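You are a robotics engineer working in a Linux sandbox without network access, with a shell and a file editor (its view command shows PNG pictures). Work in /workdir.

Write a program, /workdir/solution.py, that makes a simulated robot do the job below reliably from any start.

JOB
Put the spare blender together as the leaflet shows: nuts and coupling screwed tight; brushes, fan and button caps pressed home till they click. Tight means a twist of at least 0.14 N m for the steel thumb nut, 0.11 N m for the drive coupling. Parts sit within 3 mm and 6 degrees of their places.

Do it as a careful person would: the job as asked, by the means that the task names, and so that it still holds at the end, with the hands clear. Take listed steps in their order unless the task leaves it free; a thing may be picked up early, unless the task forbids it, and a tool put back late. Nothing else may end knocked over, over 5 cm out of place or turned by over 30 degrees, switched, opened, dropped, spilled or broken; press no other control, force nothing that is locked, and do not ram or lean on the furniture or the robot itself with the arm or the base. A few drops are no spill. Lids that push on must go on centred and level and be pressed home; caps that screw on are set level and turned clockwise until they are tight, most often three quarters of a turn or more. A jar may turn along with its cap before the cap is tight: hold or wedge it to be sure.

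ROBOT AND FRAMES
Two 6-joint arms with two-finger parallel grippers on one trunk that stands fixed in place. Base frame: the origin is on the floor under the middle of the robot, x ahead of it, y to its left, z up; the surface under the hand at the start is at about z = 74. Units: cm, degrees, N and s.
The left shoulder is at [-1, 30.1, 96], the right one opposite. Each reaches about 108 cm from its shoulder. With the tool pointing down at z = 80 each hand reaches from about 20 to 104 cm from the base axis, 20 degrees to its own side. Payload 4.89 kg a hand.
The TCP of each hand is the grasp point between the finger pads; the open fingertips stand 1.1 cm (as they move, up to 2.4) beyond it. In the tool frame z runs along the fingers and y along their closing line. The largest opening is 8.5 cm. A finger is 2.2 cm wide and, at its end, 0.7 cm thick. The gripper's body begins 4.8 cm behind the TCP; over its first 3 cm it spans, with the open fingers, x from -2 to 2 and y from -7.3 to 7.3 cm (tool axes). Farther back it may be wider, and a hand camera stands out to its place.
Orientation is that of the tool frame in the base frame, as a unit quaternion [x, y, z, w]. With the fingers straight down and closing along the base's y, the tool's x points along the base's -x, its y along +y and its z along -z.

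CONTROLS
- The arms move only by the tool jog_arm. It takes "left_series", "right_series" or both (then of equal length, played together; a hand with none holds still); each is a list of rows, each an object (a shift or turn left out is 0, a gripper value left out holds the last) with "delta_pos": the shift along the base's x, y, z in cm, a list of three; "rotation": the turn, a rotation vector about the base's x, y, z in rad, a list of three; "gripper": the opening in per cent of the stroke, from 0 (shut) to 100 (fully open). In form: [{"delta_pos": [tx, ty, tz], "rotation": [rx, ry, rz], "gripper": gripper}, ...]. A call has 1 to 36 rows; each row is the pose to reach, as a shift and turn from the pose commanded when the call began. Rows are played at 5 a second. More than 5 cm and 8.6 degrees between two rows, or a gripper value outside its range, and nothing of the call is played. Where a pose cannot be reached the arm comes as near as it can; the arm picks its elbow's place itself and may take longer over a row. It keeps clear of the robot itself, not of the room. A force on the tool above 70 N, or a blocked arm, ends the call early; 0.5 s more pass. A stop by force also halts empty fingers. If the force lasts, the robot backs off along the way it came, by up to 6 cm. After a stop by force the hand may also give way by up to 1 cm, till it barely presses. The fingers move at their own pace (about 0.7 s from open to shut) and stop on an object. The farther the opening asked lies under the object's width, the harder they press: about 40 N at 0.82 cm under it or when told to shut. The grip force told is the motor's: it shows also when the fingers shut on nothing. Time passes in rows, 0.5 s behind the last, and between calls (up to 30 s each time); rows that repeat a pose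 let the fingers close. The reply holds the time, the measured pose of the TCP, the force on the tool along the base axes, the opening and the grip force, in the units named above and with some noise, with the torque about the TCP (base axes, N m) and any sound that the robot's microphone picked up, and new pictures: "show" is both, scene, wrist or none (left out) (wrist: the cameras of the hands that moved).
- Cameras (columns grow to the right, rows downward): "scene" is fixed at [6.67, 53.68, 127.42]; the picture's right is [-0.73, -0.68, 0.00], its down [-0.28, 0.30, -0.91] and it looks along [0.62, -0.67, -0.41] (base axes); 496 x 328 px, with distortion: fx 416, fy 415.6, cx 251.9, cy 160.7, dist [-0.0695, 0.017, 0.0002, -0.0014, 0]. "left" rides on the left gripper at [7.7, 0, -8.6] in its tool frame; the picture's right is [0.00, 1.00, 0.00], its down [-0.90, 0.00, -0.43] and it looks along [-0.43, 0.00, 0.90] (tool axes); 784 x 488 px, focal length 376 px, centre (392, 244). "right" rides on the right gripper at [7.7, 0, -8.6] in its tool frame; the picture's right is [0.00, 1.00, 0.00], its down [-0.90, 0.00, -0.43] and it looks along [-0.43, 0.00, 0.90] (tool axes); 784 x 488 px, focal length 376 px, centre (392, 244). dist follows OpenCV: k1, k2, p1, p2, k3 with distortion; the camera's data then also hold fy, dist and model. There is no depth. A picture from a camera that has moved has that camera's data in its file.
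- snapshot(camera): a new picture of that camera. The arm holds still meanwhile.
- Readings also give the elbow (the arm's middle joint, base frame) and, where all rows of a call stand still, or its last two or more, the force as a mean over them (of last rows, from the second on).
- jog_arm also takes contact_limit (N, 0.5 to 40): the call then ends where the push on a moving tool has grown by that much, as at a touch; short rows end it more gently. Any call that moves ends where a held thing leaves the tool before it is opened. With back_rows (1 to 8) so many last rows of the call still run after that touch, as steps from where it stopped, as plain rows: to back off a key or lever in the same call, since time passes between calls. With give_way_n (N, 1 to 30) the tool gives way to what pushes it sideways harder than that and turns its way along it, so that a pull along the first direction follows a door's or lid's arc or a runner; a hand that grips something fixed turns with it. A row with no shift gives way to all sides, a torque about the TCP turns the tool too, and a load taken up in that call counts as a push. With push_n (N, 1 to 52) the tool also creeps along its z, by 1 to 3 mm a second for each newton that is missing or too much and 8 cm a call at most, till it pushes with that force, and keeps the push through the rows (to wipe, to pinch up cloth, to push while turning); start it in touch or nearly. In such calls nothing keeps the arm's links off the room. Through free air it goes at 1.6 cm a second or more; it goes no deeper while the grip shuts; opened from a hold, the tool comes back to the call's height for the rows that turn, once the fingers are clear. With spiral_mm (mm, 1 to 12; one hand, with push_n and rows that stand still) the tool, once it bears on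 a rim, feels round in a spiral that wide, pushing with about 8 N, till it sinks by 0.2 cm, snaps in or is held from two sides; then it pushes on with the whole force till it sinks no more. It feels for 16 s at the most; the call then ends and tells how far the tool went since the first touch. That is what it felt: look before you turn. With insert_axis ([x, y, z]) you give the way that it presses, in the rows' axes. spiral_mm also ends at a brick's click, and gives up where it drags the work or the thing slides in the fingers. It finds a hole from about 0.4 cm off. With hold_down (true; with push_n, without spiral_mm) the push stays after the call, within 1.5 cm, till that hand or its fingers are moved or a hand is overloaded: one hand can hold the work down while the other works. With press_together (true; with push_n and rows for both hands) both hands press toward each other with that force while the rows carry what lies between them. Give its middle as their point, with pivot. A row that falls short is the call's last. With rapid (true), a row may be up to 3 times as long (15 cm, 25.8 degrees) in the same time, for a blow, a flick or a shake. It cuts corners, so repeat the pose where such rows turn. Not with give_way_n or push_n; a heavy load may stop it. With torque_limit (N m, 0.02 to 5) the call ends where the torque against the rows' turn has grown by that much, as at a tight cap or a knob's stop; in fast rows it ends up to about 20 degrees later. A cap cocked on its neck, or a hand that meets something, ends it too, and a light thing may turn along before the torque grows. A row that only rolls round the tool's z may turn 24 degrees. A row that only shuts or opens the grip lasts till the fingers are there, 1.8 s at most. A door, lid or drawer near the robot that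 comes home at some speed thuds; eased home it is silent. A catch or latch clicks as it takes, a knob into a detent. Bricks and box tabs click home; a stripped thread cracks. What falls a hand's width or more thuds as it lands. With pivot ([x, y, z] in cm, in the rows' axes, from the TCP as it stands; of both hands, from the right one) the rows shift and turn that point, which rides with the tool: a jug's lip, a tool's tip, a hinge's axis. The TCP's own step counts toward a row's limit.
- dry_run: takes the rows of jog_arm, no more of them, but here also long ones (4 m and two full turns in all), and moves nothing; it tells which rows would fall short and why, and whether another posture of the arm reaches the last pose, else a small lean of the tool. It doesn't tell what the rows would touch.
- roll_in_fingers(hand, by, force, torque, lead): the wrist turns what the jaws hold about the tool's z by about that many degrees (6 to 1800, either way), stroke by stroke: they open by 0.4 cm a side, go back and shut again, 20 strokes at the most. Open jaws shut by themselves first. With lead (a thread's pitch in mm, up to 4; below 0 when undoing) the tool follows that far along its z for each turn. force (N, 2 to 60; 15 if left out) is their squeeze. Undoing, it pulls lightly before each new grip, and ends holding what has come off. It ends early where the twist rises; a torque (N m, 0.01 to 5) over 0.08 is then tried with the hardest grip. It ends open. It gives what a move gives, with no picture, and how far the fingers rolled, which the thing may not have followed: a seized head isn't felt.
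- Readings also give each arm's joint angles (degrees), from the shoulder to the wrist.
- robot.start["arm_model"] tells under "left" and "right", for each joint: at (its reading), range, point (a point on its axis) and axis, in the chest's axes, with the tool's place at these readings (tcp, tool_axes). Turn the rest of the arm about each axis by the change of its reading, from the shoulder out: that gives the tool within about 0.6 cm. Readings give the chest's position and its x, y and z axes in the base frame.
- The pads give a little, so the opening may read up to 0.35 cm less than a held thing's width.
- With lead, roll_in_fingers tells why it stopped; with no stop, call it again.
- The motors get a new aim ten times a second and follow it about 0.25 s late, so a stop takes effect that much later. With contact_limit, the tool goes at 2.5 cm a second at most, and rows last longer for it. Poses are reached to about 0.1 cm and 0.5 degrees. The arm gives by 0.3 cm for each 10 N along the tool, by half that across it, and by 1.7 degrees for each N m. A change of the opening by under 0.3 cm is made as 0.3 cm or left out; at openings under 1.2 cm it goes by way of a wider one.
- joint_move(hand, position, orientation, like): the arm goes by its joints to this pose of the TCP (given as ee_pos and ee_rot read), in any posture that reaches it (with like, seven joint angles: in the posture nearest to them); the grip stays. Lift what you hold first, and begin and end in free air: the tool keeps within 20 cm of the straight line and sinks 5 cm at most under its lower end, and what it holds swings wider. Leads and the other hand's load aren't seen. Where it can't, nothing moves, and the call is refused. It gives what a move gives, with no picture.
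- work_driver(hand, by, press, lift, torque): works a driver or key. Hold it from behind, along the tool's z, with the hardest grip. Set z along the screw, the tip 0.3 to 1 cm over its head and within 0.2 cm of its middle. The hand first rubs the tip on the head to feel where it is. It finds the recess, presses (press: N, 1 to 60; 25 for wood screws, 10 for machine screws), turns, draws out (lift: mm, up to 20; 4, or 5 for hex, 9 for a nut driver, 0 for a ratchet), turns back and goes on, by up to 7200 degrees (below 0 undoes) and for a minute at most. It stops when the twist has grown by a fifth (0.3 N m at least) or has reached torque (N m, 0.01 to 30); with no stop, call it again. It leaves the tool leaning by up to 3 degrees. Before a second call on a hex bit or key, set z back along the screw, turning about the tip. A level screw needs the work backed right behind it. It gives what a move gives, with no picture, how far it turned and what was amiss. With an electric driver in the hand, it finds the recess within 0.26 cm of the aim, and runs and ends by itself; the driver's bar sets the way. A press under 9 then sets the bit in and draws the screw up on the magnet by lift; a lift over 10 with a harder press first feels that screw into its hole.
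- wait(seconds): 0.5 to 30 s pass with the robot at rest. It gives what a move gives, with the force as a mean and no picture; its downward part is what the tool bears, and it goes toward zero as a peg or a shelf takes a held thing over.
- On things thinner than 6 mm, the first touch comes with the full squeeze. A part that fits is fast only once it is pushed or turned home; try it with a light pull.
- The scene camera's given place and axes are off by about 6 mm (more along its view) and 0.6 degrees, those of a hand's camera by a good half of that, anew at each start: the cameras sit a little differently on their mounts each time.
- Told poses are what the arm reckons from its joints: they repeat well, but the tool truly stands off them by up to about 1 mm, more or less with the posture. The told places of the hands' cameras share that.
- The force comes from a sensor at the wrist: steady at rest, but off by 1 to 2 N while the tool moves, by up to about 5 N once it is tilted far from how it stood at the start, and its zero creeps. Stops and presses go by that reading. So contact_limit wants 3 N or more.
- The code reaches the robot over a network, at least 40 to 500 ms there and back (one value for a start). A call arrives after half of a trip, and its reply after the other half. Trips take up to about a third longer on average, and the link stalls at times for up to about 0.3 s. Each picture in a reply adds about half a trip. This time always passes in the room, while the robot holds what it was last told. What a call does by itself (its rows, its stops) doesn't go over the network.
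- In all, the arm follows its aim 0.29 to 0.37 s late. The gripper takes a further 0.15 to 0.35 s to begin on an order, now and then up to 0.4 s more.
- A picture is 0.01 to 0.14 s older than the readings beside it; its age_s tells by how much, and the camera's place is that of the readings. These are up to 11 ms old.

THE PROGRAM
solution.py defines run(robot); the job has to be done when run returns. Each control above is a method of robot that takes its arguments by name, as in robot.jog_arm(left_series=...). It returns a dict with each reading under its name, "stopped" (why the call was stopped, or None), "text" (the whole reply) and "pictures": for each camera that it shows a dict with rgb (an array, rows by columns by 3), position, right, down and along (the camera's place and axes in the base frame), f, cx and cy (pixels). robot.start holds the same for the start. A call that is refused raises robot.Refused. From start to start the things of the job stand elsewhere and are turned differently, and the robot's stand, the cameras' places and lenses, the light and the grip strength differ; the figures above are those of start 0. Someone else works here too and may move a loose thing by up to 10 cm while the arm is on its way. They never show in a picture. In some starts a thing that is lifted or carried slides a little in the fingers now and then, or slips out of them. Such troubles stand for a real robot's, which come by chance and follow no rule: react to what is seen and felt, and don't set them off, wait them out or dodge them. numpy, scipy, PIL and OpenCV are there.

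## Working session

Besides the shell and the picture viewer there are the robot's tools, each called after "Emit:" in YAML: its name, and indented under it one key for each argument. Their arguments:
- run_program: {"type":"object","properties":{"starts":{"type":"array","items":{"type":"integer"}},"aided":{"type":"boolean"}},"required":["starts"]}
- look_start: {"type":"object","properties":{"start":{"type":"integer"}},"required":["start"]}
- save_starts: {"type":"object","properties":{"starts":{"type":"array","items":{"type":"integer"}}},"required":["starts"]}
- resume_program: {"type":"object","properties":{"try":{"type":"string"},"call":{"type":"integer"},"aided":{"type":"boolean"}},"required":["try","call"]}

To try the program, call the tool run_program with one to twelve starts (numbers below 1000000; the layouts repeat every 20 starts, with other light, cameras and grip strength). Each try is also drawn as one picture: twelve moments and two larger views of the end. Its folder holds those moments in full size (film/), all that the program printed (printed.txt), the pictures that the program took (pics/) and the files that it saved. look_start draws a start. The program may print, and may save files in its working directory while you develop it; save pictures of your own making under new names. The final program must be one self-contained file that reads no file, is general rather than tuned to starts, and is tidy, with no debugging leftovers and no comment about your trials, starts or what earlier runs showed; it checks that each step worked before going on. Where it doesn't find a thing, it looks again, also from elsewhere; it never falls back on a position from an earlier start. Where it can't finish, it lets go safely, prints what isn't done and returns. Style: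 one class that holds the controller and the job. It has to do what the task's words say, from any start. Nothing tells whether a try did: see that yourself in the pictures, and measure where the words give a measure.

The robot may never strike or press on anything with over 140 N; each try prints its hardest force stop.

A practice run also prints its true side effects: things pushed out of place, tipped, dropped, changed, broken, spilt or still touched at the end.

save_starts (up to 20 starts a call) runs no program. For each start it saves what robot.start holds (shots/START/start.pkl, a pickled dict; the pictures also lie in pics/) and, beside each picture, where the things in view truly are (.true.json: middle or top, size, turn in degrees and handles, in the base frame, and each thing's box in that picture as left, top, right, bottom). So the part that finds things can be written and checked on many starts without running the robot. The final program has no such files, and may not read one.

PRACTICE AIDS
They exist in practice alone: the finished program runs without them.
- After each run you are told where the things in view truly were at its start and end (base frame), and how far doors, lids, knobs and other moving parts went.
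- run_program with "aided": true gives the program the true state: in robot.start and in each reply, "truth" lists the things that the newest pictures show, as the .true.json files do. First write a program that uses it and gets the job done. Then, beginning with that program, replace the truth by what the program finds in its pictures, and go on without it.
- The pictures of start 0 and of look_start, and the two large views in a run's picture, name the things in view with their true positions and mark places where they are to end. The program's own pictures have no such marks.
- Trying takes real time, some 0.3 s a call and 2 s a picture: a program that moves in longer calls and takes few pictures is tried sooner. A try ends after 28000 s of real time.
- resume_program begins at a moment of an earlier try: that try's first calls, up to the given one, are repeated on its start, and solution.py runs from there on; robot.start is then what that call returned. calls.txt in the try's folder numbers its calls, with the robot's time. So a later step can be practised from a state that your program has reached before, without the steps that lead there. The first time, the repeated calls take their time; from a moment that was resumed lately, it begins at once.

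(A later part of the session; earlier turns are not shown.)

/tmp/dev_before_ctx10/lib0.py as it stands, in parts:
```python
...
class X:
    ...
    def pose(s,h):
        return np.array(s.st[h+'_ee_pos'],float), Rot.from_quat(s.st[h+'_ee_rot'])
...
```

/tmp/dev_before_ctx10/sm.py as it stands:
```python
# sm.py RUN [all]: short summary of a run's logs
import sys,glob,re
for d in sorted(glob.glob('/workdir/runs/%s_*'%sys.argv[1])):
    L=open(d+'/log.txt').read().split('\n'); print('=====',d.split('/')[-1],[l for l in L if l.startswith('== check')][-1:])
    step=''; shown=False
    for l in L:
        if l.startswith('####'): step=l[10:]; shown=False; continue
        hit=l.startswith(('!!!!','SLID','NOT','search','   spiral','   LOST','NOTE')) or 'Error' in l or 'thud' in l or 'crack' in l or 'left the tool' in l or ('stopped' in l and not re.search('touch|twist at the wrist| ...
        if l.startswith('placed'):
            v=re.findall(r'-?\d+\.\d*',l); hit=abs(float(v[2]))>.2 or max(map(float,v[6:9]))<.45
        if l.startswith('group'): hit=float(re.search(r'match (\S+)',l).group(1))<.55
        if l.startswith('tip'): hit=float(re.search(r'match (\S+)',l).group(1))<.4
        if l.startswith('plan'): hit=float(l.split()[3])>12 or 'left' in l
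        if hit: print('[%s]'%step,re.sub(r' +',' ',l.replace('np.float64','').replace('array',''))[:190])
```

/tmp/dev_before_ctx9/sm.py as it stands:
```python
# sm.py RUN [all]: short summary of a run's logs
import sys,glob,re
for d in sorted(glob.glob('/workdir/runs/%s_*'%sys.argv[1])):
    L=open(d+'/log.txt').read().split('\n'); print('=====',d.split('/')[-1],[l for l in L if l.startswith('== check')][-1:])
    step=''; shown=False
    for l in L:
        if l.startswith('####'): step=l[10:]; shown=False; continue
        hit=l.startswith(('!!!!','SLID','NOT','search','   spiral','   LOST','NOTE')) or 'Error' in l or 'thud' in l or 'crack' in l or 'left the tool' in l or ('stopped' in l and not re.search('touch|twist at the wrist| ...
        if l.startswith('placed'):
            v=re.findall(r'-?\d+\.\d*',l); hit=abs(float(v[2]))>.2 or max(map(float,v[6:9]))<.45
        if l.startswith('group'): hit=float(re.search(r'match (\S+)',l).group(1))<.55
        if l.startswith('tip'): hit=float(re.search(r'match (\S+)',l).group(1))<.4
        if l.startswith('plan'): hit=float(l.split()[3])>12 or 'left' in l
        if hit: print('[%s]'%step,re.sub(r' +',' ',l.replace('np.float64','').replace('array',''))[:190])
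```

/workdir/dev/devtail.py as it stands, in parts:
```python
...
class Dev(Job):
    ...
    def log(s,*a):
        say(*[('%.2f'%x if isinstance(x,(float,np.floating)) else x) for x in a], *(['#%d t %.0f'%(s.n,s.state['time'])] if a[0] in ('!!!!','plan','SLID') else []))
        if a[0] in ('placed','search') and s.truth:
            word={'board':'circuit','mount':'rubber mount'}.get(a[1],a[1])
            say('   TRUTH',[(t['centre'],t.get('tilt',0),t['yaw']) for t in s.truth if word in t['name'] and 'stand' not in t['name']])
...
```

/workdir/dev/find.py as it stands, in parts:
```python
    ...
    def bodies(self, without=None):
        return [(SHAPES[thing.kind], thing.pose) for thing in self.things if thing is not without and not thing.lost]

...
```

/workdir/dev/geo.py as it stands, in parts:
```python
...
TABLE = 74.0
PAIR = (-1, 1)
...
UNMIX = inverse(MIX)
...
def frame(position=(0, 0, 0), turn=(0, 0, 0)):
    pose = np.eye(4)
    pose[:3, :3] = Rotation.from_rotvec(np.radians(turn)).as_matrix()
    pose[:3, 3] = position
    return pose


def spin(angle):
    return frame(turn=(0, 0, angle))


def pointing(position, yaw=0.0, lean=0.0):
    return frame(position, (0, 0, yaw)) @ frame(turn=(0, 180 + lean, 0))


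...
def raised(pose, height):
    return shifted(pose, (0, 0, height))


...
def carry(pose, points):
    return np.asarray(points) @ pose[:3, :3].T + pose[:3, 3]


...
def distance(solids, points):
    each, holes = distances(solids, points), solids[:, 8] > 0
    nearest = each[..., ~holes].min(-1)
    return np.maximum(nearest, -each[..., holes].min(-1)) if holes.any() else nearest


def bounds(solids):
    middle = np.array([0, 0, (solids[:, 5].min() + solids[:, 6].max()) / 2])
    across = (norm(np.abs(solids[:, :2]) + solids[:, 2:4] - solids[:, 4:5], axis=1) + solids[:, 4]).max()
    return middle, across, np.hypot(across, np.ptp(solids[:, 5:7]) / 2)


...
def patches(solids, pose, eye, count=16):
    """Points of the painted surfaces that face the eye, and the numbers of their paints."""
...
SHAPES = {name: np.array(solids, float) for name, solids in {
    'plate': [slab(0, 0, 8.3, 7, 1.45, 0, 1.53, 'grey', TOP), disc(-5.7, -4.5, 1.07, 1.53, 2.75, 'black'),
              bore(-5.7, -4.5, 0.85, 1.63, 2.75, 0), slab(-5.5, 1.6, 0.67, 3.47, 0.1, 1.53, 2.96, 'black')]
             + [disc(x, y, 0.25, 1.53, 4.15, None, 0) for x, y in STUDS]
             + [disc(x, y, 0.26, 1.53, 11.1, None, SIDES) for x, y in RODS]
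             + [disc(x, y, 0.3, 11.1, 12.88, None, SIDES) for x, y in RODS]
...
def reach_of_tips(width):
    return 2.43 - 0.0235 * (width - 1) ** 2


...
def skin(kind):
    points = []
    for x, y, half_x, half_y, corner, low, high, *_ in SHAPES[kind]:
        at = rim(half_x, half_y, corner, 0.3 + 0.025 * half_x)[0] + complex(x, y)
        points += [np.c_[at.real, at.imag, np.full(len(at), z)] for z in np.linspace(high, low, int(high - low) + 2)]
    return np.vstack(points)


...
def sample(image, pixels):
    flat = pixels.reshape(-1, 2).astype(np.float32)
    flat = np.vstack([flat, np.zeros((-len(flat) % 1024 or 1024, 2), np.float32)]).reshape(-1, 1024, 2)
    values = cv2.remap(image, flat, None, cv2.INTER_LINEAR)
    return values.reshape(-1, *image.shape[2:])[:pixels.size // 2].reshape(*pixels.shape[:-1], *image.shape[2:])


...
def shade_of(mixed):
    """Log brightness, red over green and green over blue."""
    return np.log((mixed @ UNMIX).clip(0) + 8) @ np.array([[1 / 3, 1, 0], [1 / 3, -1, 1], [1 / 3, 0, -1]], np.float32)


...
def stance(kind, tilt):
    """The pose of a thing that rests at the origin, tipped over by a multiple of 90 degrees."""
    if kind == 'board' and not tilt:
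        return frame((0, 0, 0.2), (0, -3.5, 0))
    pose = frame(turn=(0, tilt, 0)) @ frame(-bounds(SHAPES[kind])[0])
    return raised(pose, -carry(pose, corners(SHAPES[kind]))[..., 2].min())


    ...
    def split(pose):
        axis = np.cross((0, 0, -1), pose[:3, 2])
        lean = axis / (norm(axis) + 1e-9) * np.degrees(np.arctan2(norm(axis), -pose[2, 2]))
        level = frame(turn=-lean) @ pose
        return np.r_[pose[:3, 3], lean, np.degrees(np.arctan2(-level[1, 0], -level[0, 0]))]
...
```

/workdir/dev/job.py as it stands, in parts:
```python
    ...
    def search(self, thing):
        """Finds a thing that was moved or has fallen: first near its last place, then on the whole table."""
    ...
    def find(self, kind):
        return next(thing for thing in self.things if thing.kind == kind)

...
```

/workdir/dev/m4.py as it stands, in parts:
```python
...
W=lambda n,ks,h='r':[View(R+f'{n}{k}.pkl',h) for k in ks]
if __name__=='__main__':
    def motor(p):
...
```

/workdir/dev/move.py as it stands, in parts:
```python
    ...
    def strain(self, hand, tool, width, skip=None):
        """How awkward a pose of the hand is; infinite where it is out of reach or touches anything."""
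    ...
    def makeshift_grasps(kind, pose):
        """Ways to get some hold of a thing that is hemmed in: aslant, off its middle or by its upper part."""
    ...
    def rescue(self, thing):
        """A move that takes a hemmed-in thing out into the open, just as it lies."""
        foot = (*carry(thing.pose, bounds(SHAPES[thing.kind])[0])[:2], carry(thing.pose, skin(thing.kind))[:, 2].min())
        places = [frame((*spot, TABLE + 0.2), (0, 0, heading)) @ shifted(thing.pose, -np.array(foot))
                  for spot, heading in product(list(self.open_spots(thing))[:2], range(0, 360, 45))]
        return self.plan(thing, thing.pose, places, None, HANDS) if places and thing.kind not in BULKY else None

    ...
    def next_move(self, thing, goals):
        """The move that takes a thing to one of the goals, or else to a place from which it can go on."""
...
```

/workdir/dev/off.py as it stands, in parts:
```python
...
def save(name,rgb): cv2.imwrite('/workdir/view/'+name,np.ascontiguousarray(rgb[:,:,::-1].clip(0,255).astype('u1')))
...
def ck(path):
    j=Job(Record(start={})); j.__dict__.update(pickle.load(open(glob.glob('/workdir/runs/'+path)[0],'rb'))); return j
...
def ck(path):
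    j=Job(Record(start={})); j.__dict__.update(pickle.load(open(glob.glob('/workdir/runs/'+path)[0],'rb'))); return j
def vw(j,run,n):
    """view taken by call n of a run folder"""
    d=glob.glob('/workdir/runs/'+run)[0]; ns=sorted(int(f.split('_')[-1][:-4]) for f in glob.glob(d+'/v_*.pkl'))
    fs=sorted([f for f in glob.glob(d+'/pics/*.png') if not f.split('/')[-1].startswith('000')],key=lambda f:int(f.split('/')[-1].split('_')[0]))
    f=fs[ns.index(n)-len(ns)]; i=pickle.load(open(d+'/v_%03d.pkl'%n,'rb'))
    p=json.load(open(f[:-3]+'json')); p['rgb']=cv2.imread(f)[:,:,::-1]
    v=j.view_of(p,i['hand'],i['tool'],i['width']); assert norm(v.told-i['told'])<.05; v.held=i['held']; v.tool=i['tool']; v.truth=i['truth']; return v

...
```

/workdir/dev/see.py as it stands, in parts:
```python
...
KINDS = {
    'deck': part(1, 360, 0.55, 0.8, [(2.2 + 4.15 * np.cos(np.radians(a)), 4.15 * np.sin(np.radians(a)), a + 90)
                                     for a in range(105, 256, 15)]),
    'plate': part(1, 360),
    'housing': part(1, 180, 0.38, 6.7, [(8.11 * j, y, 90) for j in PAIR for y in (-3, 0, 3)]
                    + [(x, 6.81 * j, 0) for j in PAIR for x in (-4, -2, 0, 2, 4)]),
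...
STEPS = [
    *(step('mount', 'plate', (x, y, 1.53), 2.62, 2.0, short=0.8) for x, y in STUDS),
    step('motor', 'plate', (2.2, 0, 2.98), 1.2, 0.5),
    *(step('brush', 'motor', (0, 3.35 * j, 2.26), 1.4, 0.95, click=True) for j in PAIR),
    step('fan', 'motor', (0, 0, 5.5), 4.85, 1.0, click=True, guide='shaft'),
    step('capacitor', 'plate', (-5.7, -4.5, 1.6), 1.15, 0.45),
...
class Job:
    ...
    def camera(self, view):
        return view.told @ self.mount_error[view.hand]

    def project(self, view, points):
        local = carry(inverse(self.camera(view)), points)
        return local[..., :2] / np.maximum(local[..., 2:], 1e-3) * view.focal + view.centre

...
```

```bash
cd /workdir && head -30 runs/034_start69/log.txt | cut -c1-220; grep -n "#### step 14" -A8 runs/034_start69/log.txt | cut -c1-260; ls runs/034_start69/pics | head -60 | tr '\n' ' '; python3 dev/sm.py 034 | cut -c1-220 | awk '/start71/,0'; cat dev/off.py; cat /tmp/sv.py
```

```text
calib [ 73.93 -26.99  74.06] [ 0.04 -0.09  0.  ] [-0.14  0.57  0.04 -0.03  0.05 -0.12  0.09 -0.25 -0.18  0.47 -0.24  0.03] 0.81 5
left [ 0.    0.   -0.   -0.    0.    0.   -0.29  0.08 -0.24  1.35  0.6  -1.1 ] 0.58
   housing [('0.69', (81.5, 4.7)), ('0.26', (77.9, -8.4))]
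   motor [('0.41', (89.1, -41.6)), ('0.13', (72.3, -10.5))]
   block [('0.69', (73.6, -10.5)), ('0.37', (90.5, -11.8))]
   board [('0.49', (91.5, -11.5)), ('0.36', (69.8, -24.8))]
   fan [('0.53', (53.6, -18.8)), ('0.26', (109.1, -49.5))]
   coupling [('0.67', (68.6, -38.4)), ('0.14', (90.5, -33.4))]
   seal [('0.65', (86.0, -22.6)), ('0.28', (98.3, -8.1))]
   green [('0.75', (70.7, -45.9))]
   blue [('0.70', (90.6, -32.9)), ('0.16', (57.0, -29.5))]
   yellow [('0.70', (72.0, -56.1)), ('0.28', (82.0, -10.5))]
   red [('0.68', (56.7, -62.4))]
   mount [('0.69', (58.2, -25.3)), ('0.63', (78.1, -15.0)), ('0.56', (59.0, 2.6)), ('0.53', (52.7, 0.7))]
   nut [('0.57', (81.4, -40.6)), ('0.57', (63.8, -38.4)), ('0.31', (99.0, -46.5))]
   capacitor [('0.63', (57.3, -29.4)), ('0.18', (37.2, -67.2))]
   brush [('0.52', (84.1, -14.8)), ('0.47', (84.0, -9.3)), ('0.29', (80.1, -11.2))]
== checkpoint 48 t 58.4 cpu 20
#### step 0 mount
plan mount right 7.65 direct [ 73.43 -29.69  76.33] tool z [ 0. -0. -1.] x [-0.67 -0.74 -0.  ] #48 t 58
seen mount [52.63  0.78 73.97] [-0.02  0.04 -0.03] [ 0.   -0.01  0.  ] match 0.84 paint 0.63 spread [0.1  0.51 1.16]
seen mount [52.63  0.73 74.07] [-0.02 -0.02  0.06] [-0.   -0.02  0.  ] match 0.87 paint 0.64 spread [0.09 0.09 0.26]
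   grip #67 p [-0.03  0.05 -0.  ] F [ 0.3 -0.1  0.6] T [0.0, 0.03, 0.0] w 1.41 g 12.1
held 1 mount [-0.04  0.03 -0.  ] [-0.   -0.01 -0.  ] match 0.52 35
held 4 mount [-0.  0.  0.] [-0.   -0.01 -0.  ] match 0.54 34
   lifted #69 p [0.04 0.01 2.47] F [ 0.  -0.2  0.3] T [0.0, 0.01, -0.01] w 1.41 g 12.9
held 4 mount [-0.   -0.   -0.05] [ 0. -0.  0.] match 0.44 21
held 12 mount [-0.07 -0.01  0.02] [ 0. -0.  0.] match 0.45 21
group [0.01 0.   0.11] [ 0.01 -0.02  0.03] match 0.84 430
host plate [ 0.    0.    0.1   0.02 -0.02  0.01] match 0.84 430 spread [0.06 0.1  0.16]
392:#### step 14 seal
393-plan seal right 9.61 relay [ 90.05 -24.    74.  ] tool z [-0.25  0.05 -0.97] x [ 0.48 -0.84 -0.26] #620 t 1304
394-seen seal [ 85.96 -22.59  74.  ] [-0.06 -0.02 -0.01] [-0.  0. -0.] match 0.81 paint 0.09 spread [0.5  0.15 0.92]
395-seen seal [ 85.96 -22.59  73.98] [-0.06 -0.02 -0.03] [-0.    0.01 -0.  ] match 0.79 paint 0.08 spread [0.31 0.09 0.48]
396-!!!! the seal is not where it was #624 t 1313
397-== checkpoint 624 t 1313.4 cpu 82
398-stances seal [(0.37, 0.23, 0.49, 1, -28)]
399-search seal False None [(0.37, array([98.29, -8.  , 74.44]), 1)]
400-   TRUTH [([86.0, -22.6, 74.4], 0, 100.0)]
000_left.json 000_left.png 000_right.json 000_right.png 000_scene.json 000_scene.png 003_left.json 003_left.png 006_left.json 006_left.png 008_left.json 008_left.png 010_left.json 010_left.png 013_left.json 013_left.png 015_left.json 015_left.png 019_right.json 019_right.png 021_right.json 021_right.png 024_right.json 024_right.png 026_right.json 026_right.png 028_right.json 028_right.png 030_right.json 030_right.png 033_right.json 033_right.png 035_right.json 035_right.png 037_right.json 037_right.png 039_right.json 039_right.png 042_right.json 042_right.png 044_right.json 044_right.png 047_right.json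 047_right.png 049_right.json 049_right.png 052_right.json 052_right.png 054_right.json 054_right.png 056_right.json 056_right.png 059_right.json 059_right.png 061_right.json 061_right.png 081_right.json 081_right.png 085_right.json 085_right.png ===== 034_start71 ['== checkpoint 873 t 2065.7 cpu 93']
[5 brush] plan brush right 19.17 relay [58.8 -7.96 75.25] tool z [ 0.44 -0.55 -0.71] x [ 0.07 -0.7 0.71] #189 t 332
[5 brush]  spiral #249 p [ 61.11 -18.26 84.29] F [0.3 0.2 2.2] T [-0.01, 0.0, 0.03] w 1.4 g 50.3
[6 brush] plan brush right 22.28 relay [58.78 -7.9 75.25] tool z [-0.23 -0.45 -0.87] x [ 0.49 -0.1 0.87] #264 t 469
[8 capacitor] placed capacitor [ 0. 0.03 -0.22] [ 0.18 1.42 -0. ] match [0.8 0.79 0.78] 92 paint 0.72
[9 board]  spiral #412 p [ 53.55 -20.39 81.87] F [-0.3 -0.1 1.6] T [0.06, 0.01, 0.05] w 0.2 g 44.4
[14 seal]  spiral #591 p [ 61.36 -22.45 89.04] F [-2. 12.3 6.7] T [0.18, 0.0, 0.0] w 2.56 g 50.8
[14 seal] placed seal [ 0.11 -0.03 1.04] [ 0.98 -0.17 -0. ] match [0.87 0.87 0.87] 157 paint 0.86
[14 seal] !!!! the seal sits too high #607 t 1451
[19 red] plan red right 21.42 relay [ 47. -35.25 74. ] tool z [ 0.05 -0.5 -0.87] x [-0.7 0.51 -0.5 ] #840 t 1988
[19 red] plan red right 14.44 direct [ 53.37 -26.99 85.51] tool z [ 0. 0. -1.] x [-0.67 0.74 -0. ] #860 t 2034
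===== 034_start72 ['== checkpoint 864 t 2119.0 cpu 97']
[0 mount] SLID [-0. -0. 0.42] [-0. 0.01 0. ] False #64 t 121
[0 mount] !!!! the mount has slid in the fingers #64 t 121
[1 mount] placed mount [-0.02 -0. 0.23] [-0.64 -0.66 -0. ] match [0.74 0.75 0.74] 90 paint 0.51
[5 brush] plan brush right 19.41 relay [63.74 -2.89 75.22] tool z [ 0.67 -0.22 -0.71] x [-0.69 0.15 -0.71] #208 t 405
[6 brush] plan brush right 19.48 relay [63.77 -2.92 75.22] tool z [ 0.7 -0.08 -0.71] x [-0.69 0.15 -0.71] #265 t 519
[8 capacitor] placed capacitor [ 0.01 -0. -0.23] [-0.06 1.63 -0. ] match [0.81 0.81 0.76] 88 paint 0.72
[13 nut] plan nut right 12.10 relay [ 60. -37.25 74. ] tool z [ 0.07 -0.7 -0.71] x [-0.47 0.53 -0.71] #551 t 1232
[13 nut] tip [-0.33 0.13 -0.08] match 0.25 70
[15 coupling] placed coupling [-0.01 -0.04 0.16] [0.63 0.88 0. ] match [0.44 0.44 0.44] 157 paint 0.75
[19 red] plan red right 19.21 relay [ 48. -17.25 74. ] tool z [ 0.13 0.22 -0.97] x [-0.88 0.39 -0.26] #823 t 2033
[19 red] plan red right 13.76 direct [ 58.15 -21.9 85.51] tool z [ 0. -0. -1.] x [-0.67 0.74 -0. ] #848 t 2088
import pickle,sys,time,os
open('/tmp/all_%d.py'%os.getpid(),'w').write(''.join(open('/workdir/dev/'+f).read() for f in open('/workdir/dev/ORDER').read().split()))
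exec(compile(open('/tmp/all_%d.py'%os.getpid()).read(),'/tmp/all_%d.py'%os.getpid(),'exec'))
np.set_printoptions(precision=2, suppress=True, linewidth=200)
def load(s,J=None):
    j=(J or Job)(Record(start={})); vs=[]; truth={}
    for d in pickle.load(open(f'/workdir/data/sv_{s}.pkl','rb')):
        p=dict(d['pic']); p['rgb']=cv2.imdecode(p['rgb'],1)
        vs.append(j.view_of(p,d['hand'],d['tool'],d['width']))
        for t in d['truth'] or []:
            truth[(t['name'],round(t['centre'][0]),round(t['centre'][1]))]=t
    for h in HANDS:
        sh=shade_of(np.vstack([v.mixed[::4,::4][v.clear[::4,::4]>0] for v in vs if v.hand==h]))
        j.wood[h]=np.median(sh[(sh[:,2]>0.2)&(sh[:,1]>0.08)],0)
    return j,vs,list(truth.values())
def save(name,rgb): cv2.imwrite('/workdir/view/'+name,np.ascontiguousarray(rgb[:,:,::-1].clip(0,255).astype('u1')))
NAMES={'rubber mount':'mount','blender motor':'motor','circuit board':'board','capacitor':'capacitor','blender housing':'housing','blender deck':'deck','shaft seal':'seal','carbon brush':'brush','cooling fan':'fan','steel thumb nut':'nut','drive coupling':'coupling',**{c+' button cap':c for c in BUTTONS}}
exec(open('/workdir/dev/pfit.py').read())
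I4=np.eye(4)
def old(j,name):
    d=pickle.load(open(f'/workdir/runs/005_start2/{name}.pkl','rb')); p=d['pic']
    cam=frame(p['position']); cam[:3,:3]=np.c_[p['right'],p['down'],p['along']]
    m=frame((7.7,0,-8.6)); m[:3,:3]=np.c_[[0,1,0],[-.9,0,-.43],[-.43,0,.9]]
    return j.view_of(p,'right',cam@inverse(m),8.5)
import json,glob
MOUNT=frame((7.7,0,-8.6)); MOUNT[:3,:3]=Rotation.from_matrix(np.c_[[0,1,0],[-.902,0,-.432],[-.432,0,.902]]).as_matrix()
def ck(path):
    j=Job(Record(start={})); j.__dict__.update(pickle.load(open(glob.glob('/workdir/runs/'+path)[0],'rb'))); return j
def pics(run): return sorted(glob.glob(f'/workdir/runs/{run}_*/pics/*_right.png'),key=lambda f:int(f.split('/')[-1].split('_')[0]))
def pic(j,f,width=3):
    p=json.load(open(f[:-3]+'json')); p['rgb']=cv2.imread(f)[:,:,::-1]
    cam=frame(p['position']); cam[:3,:3]=np.c_[p['right'],p['down'],p['along']]
    return j.view_of(p,'right',cam@inverse(MOUNT),width)
def ck(path):
    j=Job(Record(start={})); j.__dict__.update(pickle.load(open(glob.glob('/workdir/runs/'+path)[0],'rb'))); return j
def vw(j,run,n):
    """view taken by call n of a run folder"""
    d=glob.glob('/workdir/runs/'+run)[0]; ns=sorted(int(f.split('_')[-1][:-4]) for f in glob.glob(d+'/v_*.pkl'))
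    fs=sorted([f for f in glob.glob(d+'/pics/*.png') if not f.split('/')[-1].startswith('000')],key=lambda f:int(f.split('/')[-1].split('_')[0]))
    f=fs[ns.index(n)-len(ns)]; i=pickle.load(open(d+'/v_%03d.pkl'%n,'rb'))
    p=json.load(open(f[:-3]+'json')); p['rgb']=cv2.imread(f)[:,:,::-1]
    v=j.view_of(p,i['hand'],i['tool'],i['width']); assert norm(v.told-i['told'])<.05; v.held=i['held']; v.tool=i['tool']; v.truth=i['truth']; return v

_ck=ck
def ck(path):
    j=_ck(path)
    for t in j.things: t.barred=[b for b in getattr(t,'barred',[]) if b.shape==(4,4)]; t.fallen=getattr(t,'fallen',False)
    j.parked={hand: hull(posture(hand, j.berth(hand)), j.berth(hand)) for hand in HANDS}
    return j
exec(open('/workdir/dev/off.py').read())
import sys
Job.log=lambda s,*a: None
out=[]
def note(s,kind,found): out.append((kind,[round(float(f.score),2) for f in found[:KINDS[kind].count+1]]))
Job.note=note
for s in map(int,sys.argv[1:]):
    t0=time.time(); j,vs,truth=load(s); out.clear()
    ch=j.chart(vs,*AREA)
    bare,table=j.table_on(ch); j.things=[]
    sc=[]
    for kind in ('deck','plate'):
        f=j.seek(vs,ch,kind,[0],1,table); sc.append([round(float(x.score),2) for x in f[:2]]); j.plate=j.add(kind,f[0].pose)
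    j.find_bounds(ch,bare); j.find_parts(vs,ch)
    err=[]
    for t in truth:
        k=NAMES.get(t['name'])
        if k:
            d=min((norm(carry(x.pose,bounds(SHAPES[k])[0])[:2]-t['centre'][:2]) for x in j.things if x.kind==k),default=99)
            if d>.6: err.append((k,round(d,1)))
    low=min((v[KINDS[k].count-1] if len(v)>=KINDS[k].count else 0,k) for k,v in out)
    mar=min(((v[KINDS[k].count-1]-v[KINDS[k].count]).__round__(2),k) for k,v in out if len(v)>KINDS[k].count)
    print(s,len(j.things),'deck/plate',sc,'err',err,'low',low,'margin',mar,'%.0fs'%(time.time()-t0),flush=True)
```

```bash
cd /workdir && ls runs/034_start69/ | grep -E "^62[0-9]" ; python3 - <<'E'
exec(open('/workdir/dev/off.py').read())
j=ck('034_start69/ck_624.pkl')
seal=j.find('seal'); print(seal.pose[:3,3], j.wood)
ims=[]
for n in (622,624):
    try: v=vw(j,'034_start69',n)
    except Exception as e: print(n,e); continue
    ims.append(v.mixed@UNMIX)
    pts,paints=patches(SHAPES['seal'],seal.pose,j.camera(v)[:3,3])
    sh=shade_of(sample(v.mixed,j.project(v,pts)))-j.wood['right']
    print(n,np.median(sh,0),sh.std(0), np.median(sample(v.mixed,j.project(v,pts))@UNMIX,0))
    ring=carry(seal.pose,[(2.5*np.cos(a),2.5*np.sin(a),0) for a in np.arange(0,6.28,.3)])
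    sh=shade_of(sample(v.mixed,j.project(v,ring)))-j.wood['right']; print(' wood',np.median(sh,0))
save('a.png',np.hstack(ims))
E
```

```text
620_placed.jpg
620_placed2.jpg
622_seen.jpg
624_seen.jpg
[ 86.02 -22.57  74.01] {'left': array([4.55, 0.17, 0.32], dtype=float32), 'right': array([4.53, 0.16, 0.32], dtype=float32)}
622 [-0.18 -0.17 -0.28] [0.35 0.02 0.03] [70.29 70.87 67.78]
 wood [-0.56 -0.02 -0.03]
624 [-0.21 -0.17 -0.27] [0.4  0.02 0.02] [68.08 68.54 65.27]
 wood [-0.58 -0.02 -0.03]
```

View /workdir/view/a.png

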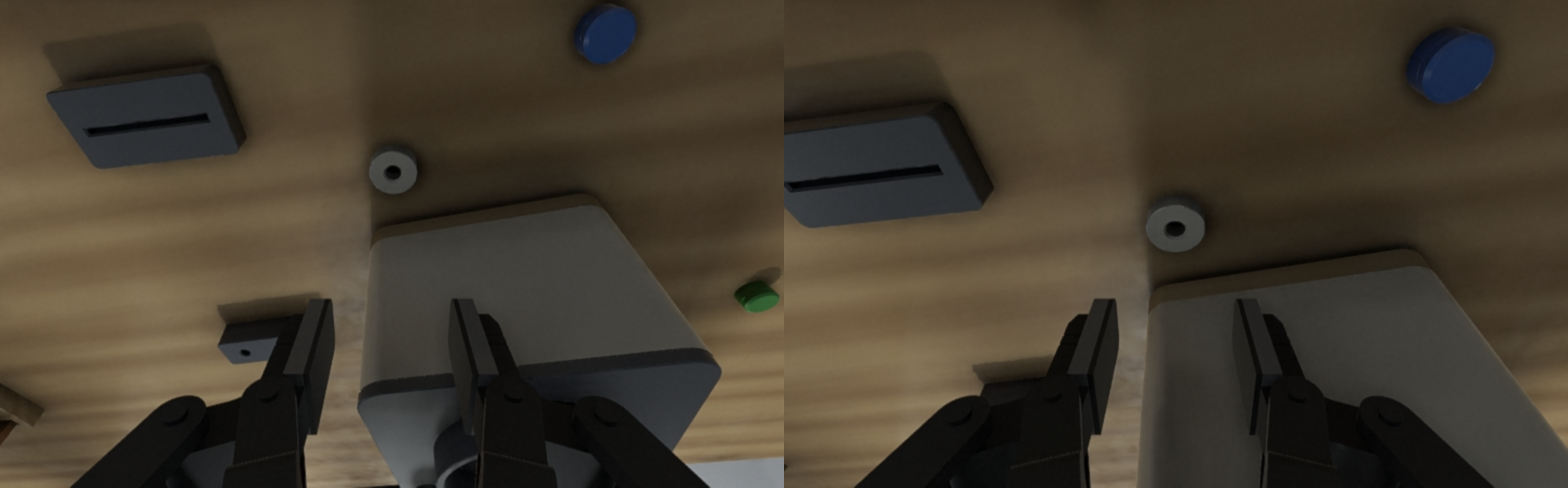

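```bash
cd /workdir && ls runs/034_start70/ | grep -E "ck_" | tr '\n' ' '; python3 - <<'E'
exec(open('/workdir/dev/off.py').read())
j=ck('034_start70/ck_273.pkl')
for t in j.things: print(t.kind,t.pose[:3,3],t.pose[:3,2],t.lost,t.seat)
ims=[]
for n in (267,269,271,273):
    try: v=vw(j,'034_start70',n)
    except Exception as e: print(n,e); continue
    ims.append(v.mixed@UNMIX)
save('a.png',np.vstack([np.hstack(ims[:2]),np.hstack(ims[2:4])]))
E
cat /tmp/t4.py; grep -n "#### step 5" -A40 runs/034_start70/log.txt | cut -c1-200
```

```text
ck_149.pkl ck_157.pkl ck_175.pkl ck_185.pkl ck_208.pkl ck_217.pkl ck_237.pkl ck_247.pkl ck_265.pkl ck_273.pkl ck_281.pkl ck_289.pkl ck_297.pkl ck_305.pkl ck_313.pkl ck_321.pkl ck_329.pkl ck_48.pkl ck_68.pkl ck_77.pkl ck_91.pkl deck [ 83.62 -47.56  74.04] [-0.  0.  1.] False False
plate [ 63.95 -16.98  74.  ] [ 0. -0.  1.] False True
housing [72.24 16.19 74.09] [-0. -0.  1.] False False
motor [ 66.15 -16.98  76.98] [0. 0. 1.] False True
block [63.58 -0.49 73.99] [-0.  0.  1.] False False
board [ 79.06 -16.59  74.21] [-0.06 -0.    1.  ] False False
holder [ 79.12 -16.6   74.01] [0. 0. 1.] False False
fan [ 68.06 -32.59  74.01] [-0. -0.  1.] False False
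coupling [ 54.67 -35.27  73.99] [ 0. -0.  1.] False False
seal [59.96  9.79 74.  ] [-0. -0.  1.] False False
green [ 50.1  -21.23  74.  ] [-0.  0.  1.] False False
blue [ 63.39 -49.84  74.  ] [-0.  0.  1.] False False
yellow [ 38.98 -26.05  74.01] [-0. -0.  1.] False False
red [ 60.69 -44.56  74.  ] [-0.  0.  1.] False False
mount [ 68.86 -14.27  75.53] [ 0. -0.  1.] False True
mount [ 63.43 -19.67  75.53] [0. 0. 1.] False True
mount [ 63.44 -14.27  75.53] [ 0. -0.  1.] False True
mount [ 68.84 -19.68  75.53] [ 0. -0.  1.] False True
nut [ 40.95 -44.21  74.01] [-0.  0.  1.] False False
nut [ 66.06 -42.26  73.99] [-0.  0.  1.] False False
capacitor [42.51  0.23 74.  ] [-0. -0.  1.] False False
brush [79.24 -8.32 74.68] [0.78 0.63 0.  ] False False
brush [60.79 -9.53 74.76] [0.89 0.46 0.  ] True False
exec(open('/workdir/dev/off.py').read())
import re
Job.log=lambda s,*a: None
def state(d,k):
    L=open(d+'/log.txt').read(); c=int(re.search(r'== checkpoint (\d+)[^\n]*\n#### step %d '%k,L).group(1))
    return ck(d.split('/')[-1]+'/ck_%d.pkl'%c)
rng=np.random.default_rng(int(sys.argv[1])); tot={}
ds=[d for d in sorted(glob.glob('/workdir/runs/033_*')) if not d.endswith('52')]
for k in map(int,sys.argv[2:]):
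  t0=time.time(); row=''
  for n in range(14):
    j=state(ds[n%7],k); st=STEPS[k]; t=[t for t in j.things if t.kind==st.kind and not t.seat][0]
    host=j.find('deck') if k>11 else j.plate; z=host.pose[2,3]+SHAPES[host.kind][0,6]
    for _ in range(500):
        tilt=rng.choice([x for x in KINDS[st.kind].tilts]+[90]*(90 in KINDS[st.kind].tilts))
        c=carry(host.pose,(rng.uniform(-7.5,7.5),rng.uniform(-6.3,6.3),0))
        p=frame((c[0],c[1],z+.1*(host.kind=='deck')),(0,0,rng.uniform(0,360)))@stance(st.kind,tilt)
        pts=carry(p,skin(st.kind)); pts=np.vstack([pts,(pts+pts.mean(0))/2,pts.mean(0)[None]]); pts[:,2]=np.maximum(pts[:,2],z+.25)
        if all(distance(s,carry(inverse(q),pts)).min()>0.02 for s,q in j.bodies(t)): break
    t.pose=p; seat=raised(j.find(st.host).pose@st.seat,st.short); goals=[seat@spin(y) for y in range(0,360,12)]
    a=j.next_move(t,goals); b=None if a else j.rescue(t)
    row+='+' if a else 'r' if b else '-'
  print(k,STEPS[k].kind,row,'%.0fs'%(time.time()-t0),flush=True)
148:#### step 5 brush
149-plan brush right 19.40 relay [63.59 -2.89 75.22] tool z [ 0.23 -0.67 -0.71] x [-0.69  0.14 -0.71] #247 t 416
150-seen brush [ 51.53 -17.92  74.73] [-0.02  0.06  0.06] [-0.   -0.   -0.36] match 0.67 paint 0.75 spread [0.29 0.14 1.42]
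151-seen brush [ 51.57 -17.92  74.66] [ 0.02  0.06 -0.01] [-0.   -0.    0.03] match 0.68 paint 0.74 spread [0.11 0.1  0.69]
152-   grip #260 p [-0.    0.03  0.05] F [ 0.7 -1.8 -0.1] T [0.21, 0.09, 0.04] w 1.4 g 37.8
153-held 1 brush [-0.01  0.01 -0.01] [ 0. -0. -0.] match 0.63 48
154-held 4 brush [ 0.09 -0.   -0.09] [ 0.   -0.01  0.  ] match 0.65 47
155-   lifted #262 p [-0.02 -0.02  2.49] F [ 0.6 -2.  -1. ] T [0.16, 0.07, 0.06] w 1.4 g 37.8
156-   #263 jog_arm stopped in row 20: the held thing left the tool
157-!!!! the right hand was stopped on its way #263 t 448
158-== checkpoint 265 t 451.2 cpu 50
159-stances brush [(0.63, 0.49, 0.67, 0, 27), (0.63, 0.5, 0.66, 0, 27), (0.63, 0.5, 0.66, 0, 27), (0.47, 0.35, 0.56, 0, 118), (0.42, 0.3, 0.5, 0, 14), (0.35, 0.25, 0.48, 0, 101)]
160-stances brush [(0.37, 0.2, 0.47, -1, -46), (0.63, 0.47, 0.66, 0, 28), (0.4, 0.23, 0.53, 0, 119), (0.36, 0.18, 0.54, 0, 107), (0.36, 0.22, 0.49, 0, 127), (0.33, 0.15, 0.46, 0, -170)]
161-stances brush [(0.29, 0.17, 0.39, 0, -165), (0.46, 0.29, 0.56, 0, 42), (0.44, 0.31, 0.52, 0, -149), (0.35, 0.22, 0.48, 0, 126), (0.34, 0.19, 0.49, 0, 105), (0.34, 0.15, 0.5, -1, 131)]
162-search brush False None [(0.63, array([62.11, -8.84, 74.76]), 0), (0.63, array([62.17, -8.84, 74.69]), 0), (0.46, array([62.36, -9.04, 74.71]), 0)]
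163-   TRUTH [([80.5, -7.4, 74.7], 90, -141.0), ([62.2, -8.8, 74.7], 90, -62.0)]
164-stances brush [(0.13, 0.13, 0.1, 0, 59), (0.12, 0.13, 0.03, 0, -96), (0.12, 0.11, 0.09, 0, 71), (0.12, 0.1, 0.1, 0, 61), (0.11, 0.11, 0.04, 0, -13), (0.1, 0.11, 0.03, 0, -165)]
165-stances brush [(0.09, 0.13, 0.07, 0, -116), (0.16, 0.17, 0.09, 0, -55), (0.16, 0.16, 0.09, 0, -47), (0.14, 0.2, 0.03, 0, -7), (0.14, 0.2, 0.03, 0, -12), (0.12, 0.24, 0.04, 0, 171)]
166-stances brush [(0.04, 0.02, 0.03, -1, 147), (0.12, 0.14, 0.03, 0, -96), (0.12, 0.1, 0.1, 0, 63), (0.11, 0.13, 0.03, 0, -163), (0.1, 0.12, 0.03, 0, -2), (0.1, 0.16, 0.04, 0, 84)]
167-search brush False block [(0.13, array([64.06,  3.03, 76.6 ]), 0), (0.16, array([64.23, -3.65, 76.45]), 0), (0.12, array([64.34,  2.05, 76.5 ]), 0)]
168-   TRUTH [([80.5, -7.4, 74.7], 90, -141.0), ([62.2, -8.8, 74.7], 90, -62.0)]
169-stances brush [(0.4, 0.22, 0.42, -1, -165), (0.38, 0.18, 0.43, -1, -166), (0.35, 0.17, 0.36, 0, -65), (0.32, 0.18, 0.27, 0, -29), (0.29, 0.11, 0.33, 0, 81), (0.26, 0.09, 0.28, 0, -113)]
170-stances brush [(0.19, 0.21, 0.14, -1, 36), (0.23, 0.28, 0.13, 0, -92), (0.2, 0.22, 0.19, 0, -17), (0.19, 0.16, 0.18, 0, -111), (0.19, 0.12, 0.2, 0, -75), (0.17, 0.1, 0.19, 0, -51)]
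171-stances brush [(0.18, 0.15, 0.17, 0, -174), (0.15, 0.11, 0.14, 0, -175), (0.13, 0.08, 0.15, 0, 125), (0.13, 0.05, 0.17, 0, 163), (0.13, 0.16, 0.08, 0, 3), (0.12, 0.13, 0.07, 0, 13)]
172-search brush False plate [(0.4, array([ 58.88, -17.71,  76.92]), -1), (0.23, array([ 58.26, -20.46,  76.39]), 0), (0.18, array([ 63.12, -22.91,  76.21]), 0)]
173-   TRUTH [([80.5, -7.4, 74.7], 90, -141.0), ([62.2, -8.8, 74.7], 90, -62.0)]
174-!!!! no hand can get at the brush #273 t 463
175-== checkpoint 273 t 462.6 cpu 85
176-stances brush [(0.62, 0.46, 0.66, 0, 27), (0.63, 0.48, 0.67, 0, 27), (0.6, 0.42, 0.68, 0, 33), (0.46, 0.3, 0.55, 0, 45), (0.45, 0.31, 0.51, 0, -152), (0.44, 0.31, 0.54, 0, 118)]
177-stances brush [(0.45, 0.32, 0.52, 0, -151), (0.63, 0.48, 0.67, 0, 27), (0.45, 0.3, 0.54, 0, 44), (0.45, 0.31, 0.51, 0, -152), (0.45, 0.31, 0.51, 0, -150), (0.37, 0.2, 0.51, 0, 126)]
178-stances brush [(0.35, 0.18, 0.49, -1, -143), (0.63, 0.48, 0.67, 0, 27), (0.63, 0.48, 0.67, 0, 27), (0.44, 0.3, 0.51, 0, -150), (0.44, 0.3, 0.54, 0, 118), (0.42, 0.26, 0.56, 0, 108)]
179-search brush False None [(0.63, array([62.14, -8.83, 74.7 ]), 0), (0.63, array([62.14, -8.83, 74.7 ]), 0), (0.63, array([62.15, -8.83, 74.69]), 0)]
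180-   TRUTH [([80.5, -7.4, 74.7], 90, -141.0), ([62.2, -8.8, 74.7], 90, -62.0)]
181-stances brush [(0.12, 0.21, 0.07, -1, -28), (0.11, 0.12, 0.06, 0, 24), (0.1, 0.13, 0.04, 0, -15), (0.1, 0.12, 0.05, 0, 38), (0.1, 0.11, 0.04, 0, 4), (0.1, 0.15, 0.06, -1, -179)]
182-stances brush [(0.12, 0.12, 0.1, 0, 111), (0.16, 0.2, 0.11, 0, 61), (0.15, 0.19, 0.11, 0, 66), (0.12, 0.19, 0.04, 0, -179), (0.12, 0.15, 0.04, 0, 0), (0.12, 0.09, 0.11, 0, 92)]
183-stances brush [(0.15, 0.22, 0.04, 0, -99), (0.15, 0.12, 0.09, 0, -38), (0.15, 0.17, 0.04, 0, 100), (0.15, 0.16, 0.08, 0, -58), (0.15, 0.24, 0.03, 0, 9), (0.14, 0.2, 0.03, 0, -98)]
184-search brush False block [(0.12, array([62.3 ,  1.64, 77.3 ]), -1), (0.16, array([64.05,  2.9 , 76.51]), 0), (0.15, array([64.33, -3.59, 76.6 ]), 0)]
185-   TRUTH [([80.5, -7.4, 74.7], 90, -141.0), ([62.2, -8.8, 74.7], 90, -62.0)]
186-stances brush [(0.37, 0.19, 0.4, -1, 54), (0.38, 0.29, 0.38, 0, -12), (0.37, 0.24, 0.38, 0, 0), (0.34, 0.16, 0.35, -1, 49), (0.33, 0.23, 0.23, 0, 176), (0.32, 0.23, 0.2, 0, 175)]
187-stances brush [(0.45, 0.29, 0.45, -1, 93), (0.47, 0.42, 0.36, 0, -79), (0.41, 0.27, 0.37, -1, 41), (0.38, 0.18, 0.46, 0, -116), (0.32, 0.16, 0.31, 0, 178), (0.29, 0.16, 0.22, 0, 111)]
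188-stances brush [(0.21, 0.24, 0.21, -1, -84), (0.28, 0.27, 0.11, 0, -99), (0.2, 0.16, 0.21, -1, -79), (0.2, 0.18, 0.18, 0, -83), (0.19, 0.2, 0.2, 0, -145), (0.18, 0.12, 0.18, 0, -41)]
```

View /workdir/view/a.png

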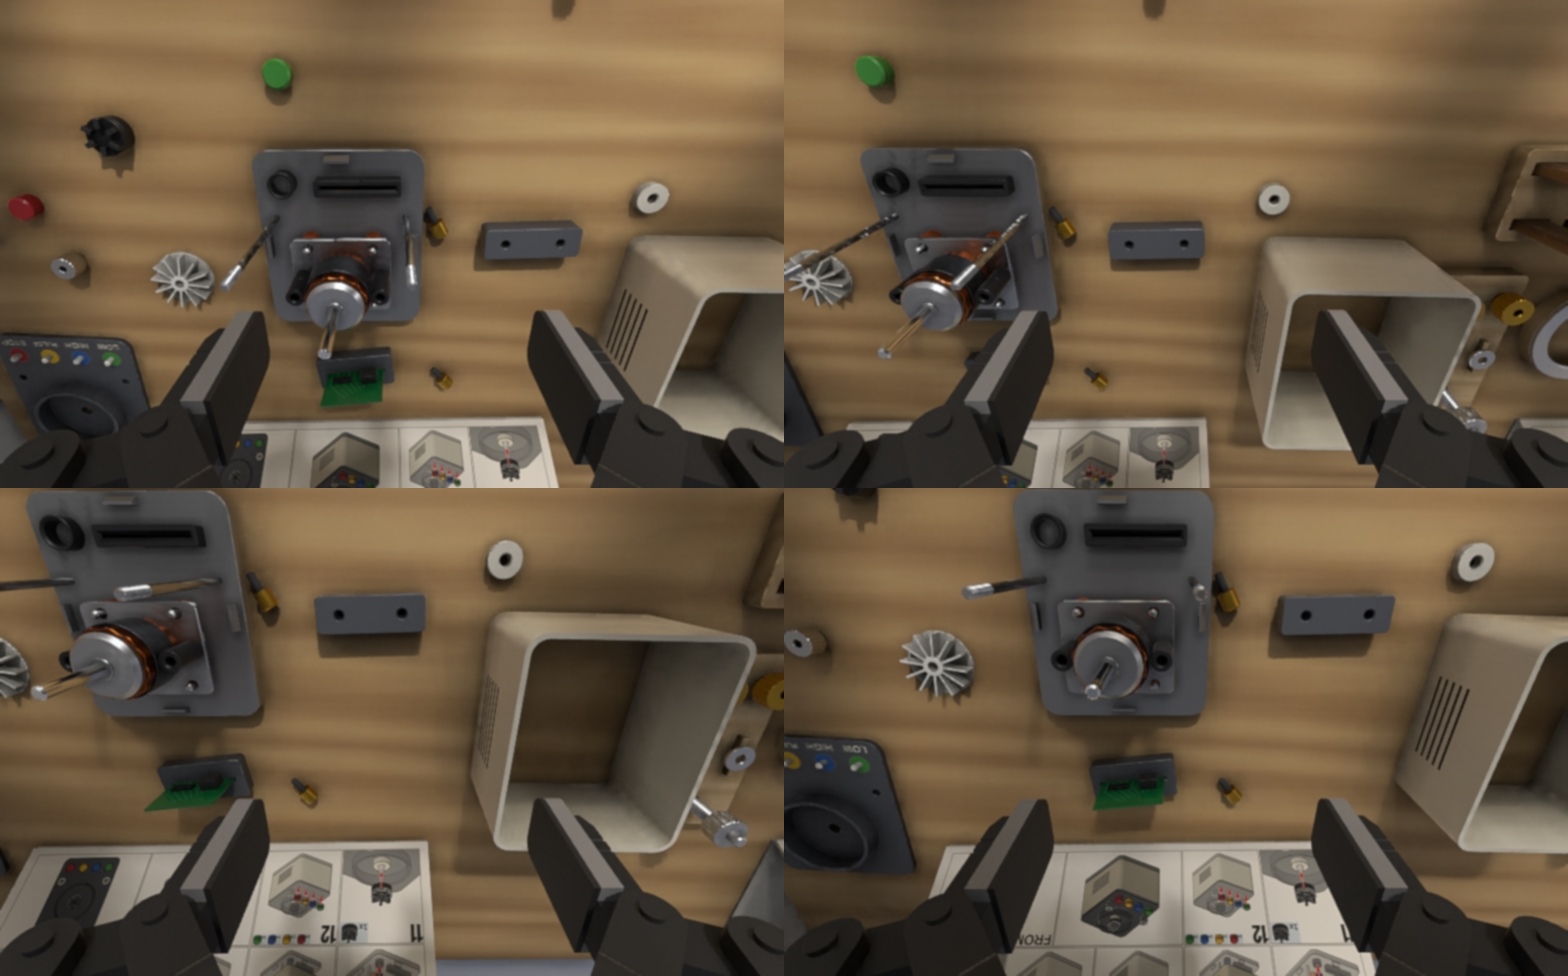

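```bash
cd /workdir && cp -r dev /tmp/dev_before_ctx11 && cat /tmp/sub.py && python3 - <<'E'
exec(open('/workdir/dev/off.py').read())
Job.log=lambda s,*a: None
j=ck('034_start70/ck_273.pkl'); t=[t for t in j.things if t.kind=='brush'][1]; t.lost=False
t0=time.time(); g=j.makeshift_grasps('brush',t.pose); print(len(g),time.time()-t0)
res=[]
for tool,w in g:
    arm,gaps=j.gaps('right',tool,w+.6,t)
    if arm: res.append((gaps.min(),w,tool[:3,2],tool[:3,1],gaps.argmin()))
print(time.time()-t0)
for r in sorted(res,key=lambda r:-r[0])[:8]: print(r)
rng=np.random.default_rng(0); pts=carry(t.pose,skin('brush')); mid=carry(t.pose,bounds(SHAPES['brush'])[0]); res=[]
for i in range(20000):
    yaw,lean,roll=rng.uniform(0,360),rng.uniform(-50,50),0
    R=pointing(mid,yaw,lean)
    x,y,z=carry(inverse(R),pts).T; w=np.ptp(y)
    ends=[np.array([x,z]).T[k*y>(k*y).max()-.08] for k in PAIR]
    tool=R@frame((rng.uniform(-1.5,1.5),(y.min()+y.max())/2,-reach_of_tips(w)+rng.uniform(-.3,.9)))
    x,y,z=carry(inverse(tool),pts).T
    if all(((np.abs(x) < 0.95) & (z < reach_of_tips(w) - 0.15) & (k * y > w / 2 - 0.08)).any() for k in PAIR):
        arm,gaps=j.gaps('right',tool,w+.6,t)
        if arm: res.append((gaps.min(),w,lean,tool[:3,1],gaps.argmin(),j.strain('right',tool,w+.6,t)))
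print(len(res),sum(r[0]>.08 for r in res),time.time()-t0)
for r in sorted(res,key=lambda r:-r[0])[:8]: print(r)
E
```

```text
def sub(f,a,b):
    s=open('/workdir/dev/'+f).read(); assert s.count(a)==1,(f,s.count(a),a); open('/workdir/dev/'+f,'w').write(s.replace(a,b))
def between(f,a,b,new):
    s=open('/workdir/dev/'+f).read(); i=s.index(a); k=s.index(b,i+1); open('/workdir/dev/'+f,'w').write(s[:i]+new+s[k:])
392 0.06265640258789062
1.535510778427124
(np.float64(-0.024834750728010002), np.float64(2.885688590843664), array([-0.01, -0.26, -0.97]), array([ 1.  , -0.04,  0.  ]), np.int64(4))
(np.float64(-0.13931055302778939), np.float64(2.885688590843664), array([-0.03, -0.71, -0.71]), array([ 1.  , -0.04,  0.  ]), np.int64(4))
(np.float64(-0.1393105530277965), np.float64(2.885688590843664), array([-0.03, -0.71, -0.71]), array([-1.  ,  0.04,  0.  ]), np.int64(4))
(np.float64(-0.16614799182452344), np.float64(2.9327787036784585), array([ 0.15, -0.69, -0.71]), array([-0.98, -0.22,  0.  ]), np.int64(4))
(np.float64(-0.16614799182453766), np.float64(2.9327787036784585), array([ 0.15, -0.69, -0.71]), array([0.98, 0.22, 0.  ]), np.int64(4))
(np.float64(-0.1958401645004607), np.float64(2.9327787036784585), array([ 0.15, -0.69, -0.71]), array([0.98, 0.22, 0.  ]), np.int64(4))
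(np.float64(-0.1958401645004607), np.float64(2.9327787036784585), array([ 0.15, -0.69, -0.71]), array([0.98, 0.22, 0.  ]), np.int64(4))
(np.float64(-0.1958401645004607), np.float64(2.9327787036784585), array([ 0.15, -0.69, -0.71]), array([0.98, 0.22, 0.  ]), np.int64(4))
6193 3 57.278114318847656
(np.float64(0.1194105245087087), np.float64(2.880768231417406), -16.644493234100743, array([ 1.  , -0.05,  0.  ]), np.int64(2), np.float64(6.01764141265362))
(np.float64(0.08687942524116621), np.float64(2.9275756227544747), -14.938541557468746, array([0.97, 0.24, 0.  ]), np.int64(4), np.float64(8.483201478853896))
(np.float64(0.08661876567305171), np.float64(2.933931888620087), -20.110694199825907, array([0.98, 0.21, 0.  ]), np.int64(2), np.float64(6.57103385120131))
(np.float64(0.06341885754774415), np.float64(2.864870980466222), -20.28347951219216, array([0.83, 0.55, 0.  ]), np.int64(4), inf)
(np.float64(0.052130696363964724), np.float64(2.9379118898439316), -27.551310720343245, array([0.98, 0.18, 0.  ]), np.int64(4), inf)
(np.float64(0.047966930135955654), np.float64(2.818057975972522), 14.10071789421707, array([-0.87, -0.5 ,  0.  ]), np.int64(4), inf)
(np.float64(0.0425143673087206), np.float64(2.8138008563634145), 8.26736049529466, array([-0.87, -0.49,  0.  ]), np.int64(4), inf)
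(np.float64(0.03493733281008815), np.float64(2.935756817021904), -22.755148766813804, array([1. , 0.1, 0. ]), np.int64(2), inf)
```

```bash
cd /workdir && cat > /tmp/t5.py <<'E'
exec(open('/workdir/dev/off.py').read())
import re
Job.log=lambda s,*a: None
def state(d,k):
    L=open(d+'/log.txt').read(); c=int(re.search(r'== checkpoint (\d+)[^\n]*\n#### step %d '%k,L).group(1))
    return ck(d.split('/')[-1]+'/ck_%d.pkl'%c)
ds=[d for d in sorted(glob.glob('/workdir/runs/034_*')) if not d.endswith(('69','70'))]
def fallen(seed,k,n):
    rng=np.random.default_rng([seed,k,n])
    j=state(ds[n%6],k); st=STEPS[k]; t=[t for t in j.things if t.kind==st.kind and not t.seat][0]
    seat=raised(j.find(st.host).pose@st.seat,st.short)
    host=j.find('deck') if k>11 else j.plate
    u=(t.pose[:2,3]-seat[:2,3]); u/=norm(u); c0=seat[:2,3]+u*rng.uniform(0,14)+rng.normal(0,2,2)
    for i in range(3000):
        tilt=rng.choice([x for x in KINDS[st.kind].tilts]+[90]*(90 in KINDS[st.kind].tilts))
        c=c0+rng.normal(0,.01*i+.1,2)
        on=distance(SHAPES[host.kind][:1],carry(inverse(host.pose),(c[0],c[1],host.pose[2,3]+.3)))<-.3
        z=host.pose[2,3]+SHAPES[host.kind][0,6]+.1*(host.kind=='deck') if on else TABLE
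        p=frame((c[0],c[1],z),(0,0,rng.uniform(0,360)))@stance(st.kind,tilt)
        pts=carry(p,skin(st.kind)); pts=np.vstack([pts,(pts+pts.mean(0))/2,pts.mean(0)[None]]); pts[:,2]=np.maximum(pts[:,2],z+.25)
        if all(distance(s,carry(inverse(q),pts)).min()>0.02 for s,q in j.bodies(t)): break
    t.pose=p; t.fallen=True
    return j,t,[seat@spin(y) for y in range(0,360,12)],on
if __name__=='__main__':
  seed=int(sys.argv[1]); bad=[]
  for k in map(int,sys.argv[2:]):
    t0=time.time(); row=''
    for n in range(18):
        j,t,goals,on=fallen(seed,k,n)
        a=j.next_move(t,goals); b=None if a else j.rescue(t)
        row+=('+' if a else 'r' if b else '-')+('^' if on else '_')+' '
        if not a and not b: bad.append((seed,k,n))
    print(k,STEPS[k].kind,row,'%.0fs'%(time.time()-t0),flush=True)
  print(bad)
E
(timeout 570 python3 /tmp/t5.py 1 1 5 8 12 > /tmp/o1.txt &  timeout 570 python3 /tmp/t5.py 1 3 7 14 15 17 > /tmp/o2.txt; wait); cat /tmp/o1.txt /tmp/o2.txt
```

```text
1 mount r_ +_ r_ +_ r_ r_ +_ +_ +_ +_ +_ r_ +_ r_ r_ r_ +_ r_  216s
5 brush -_ +_ +_ +_ +_ +_ +_ +_ +_ r_ +_ +_ +_ +_ r_ +_ +_ r_  254s
3 mount +_ +_ +_ +_ +_ +_ +_ +_ r_ +_ r_ +_ +_ +_ +_ r_ r_ r_  109s
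7 fan +_ +_ +_ +_ +_ +_ +_ +_ +_ +_ +_ +_ +_ +_ +_ +_ +_ +_  7s
14 seal r_ +_ +_ +_ +_ +_ r_ +_ +_ r_ +_ +_ +_ r_ +_ +_ r_ r_  211s
15 coupling +_ r_ +_ +_ +_ +_ +_ +_ r_ r_ +_ r_ r_ r_ +_ +_ +_ +_  212s
```

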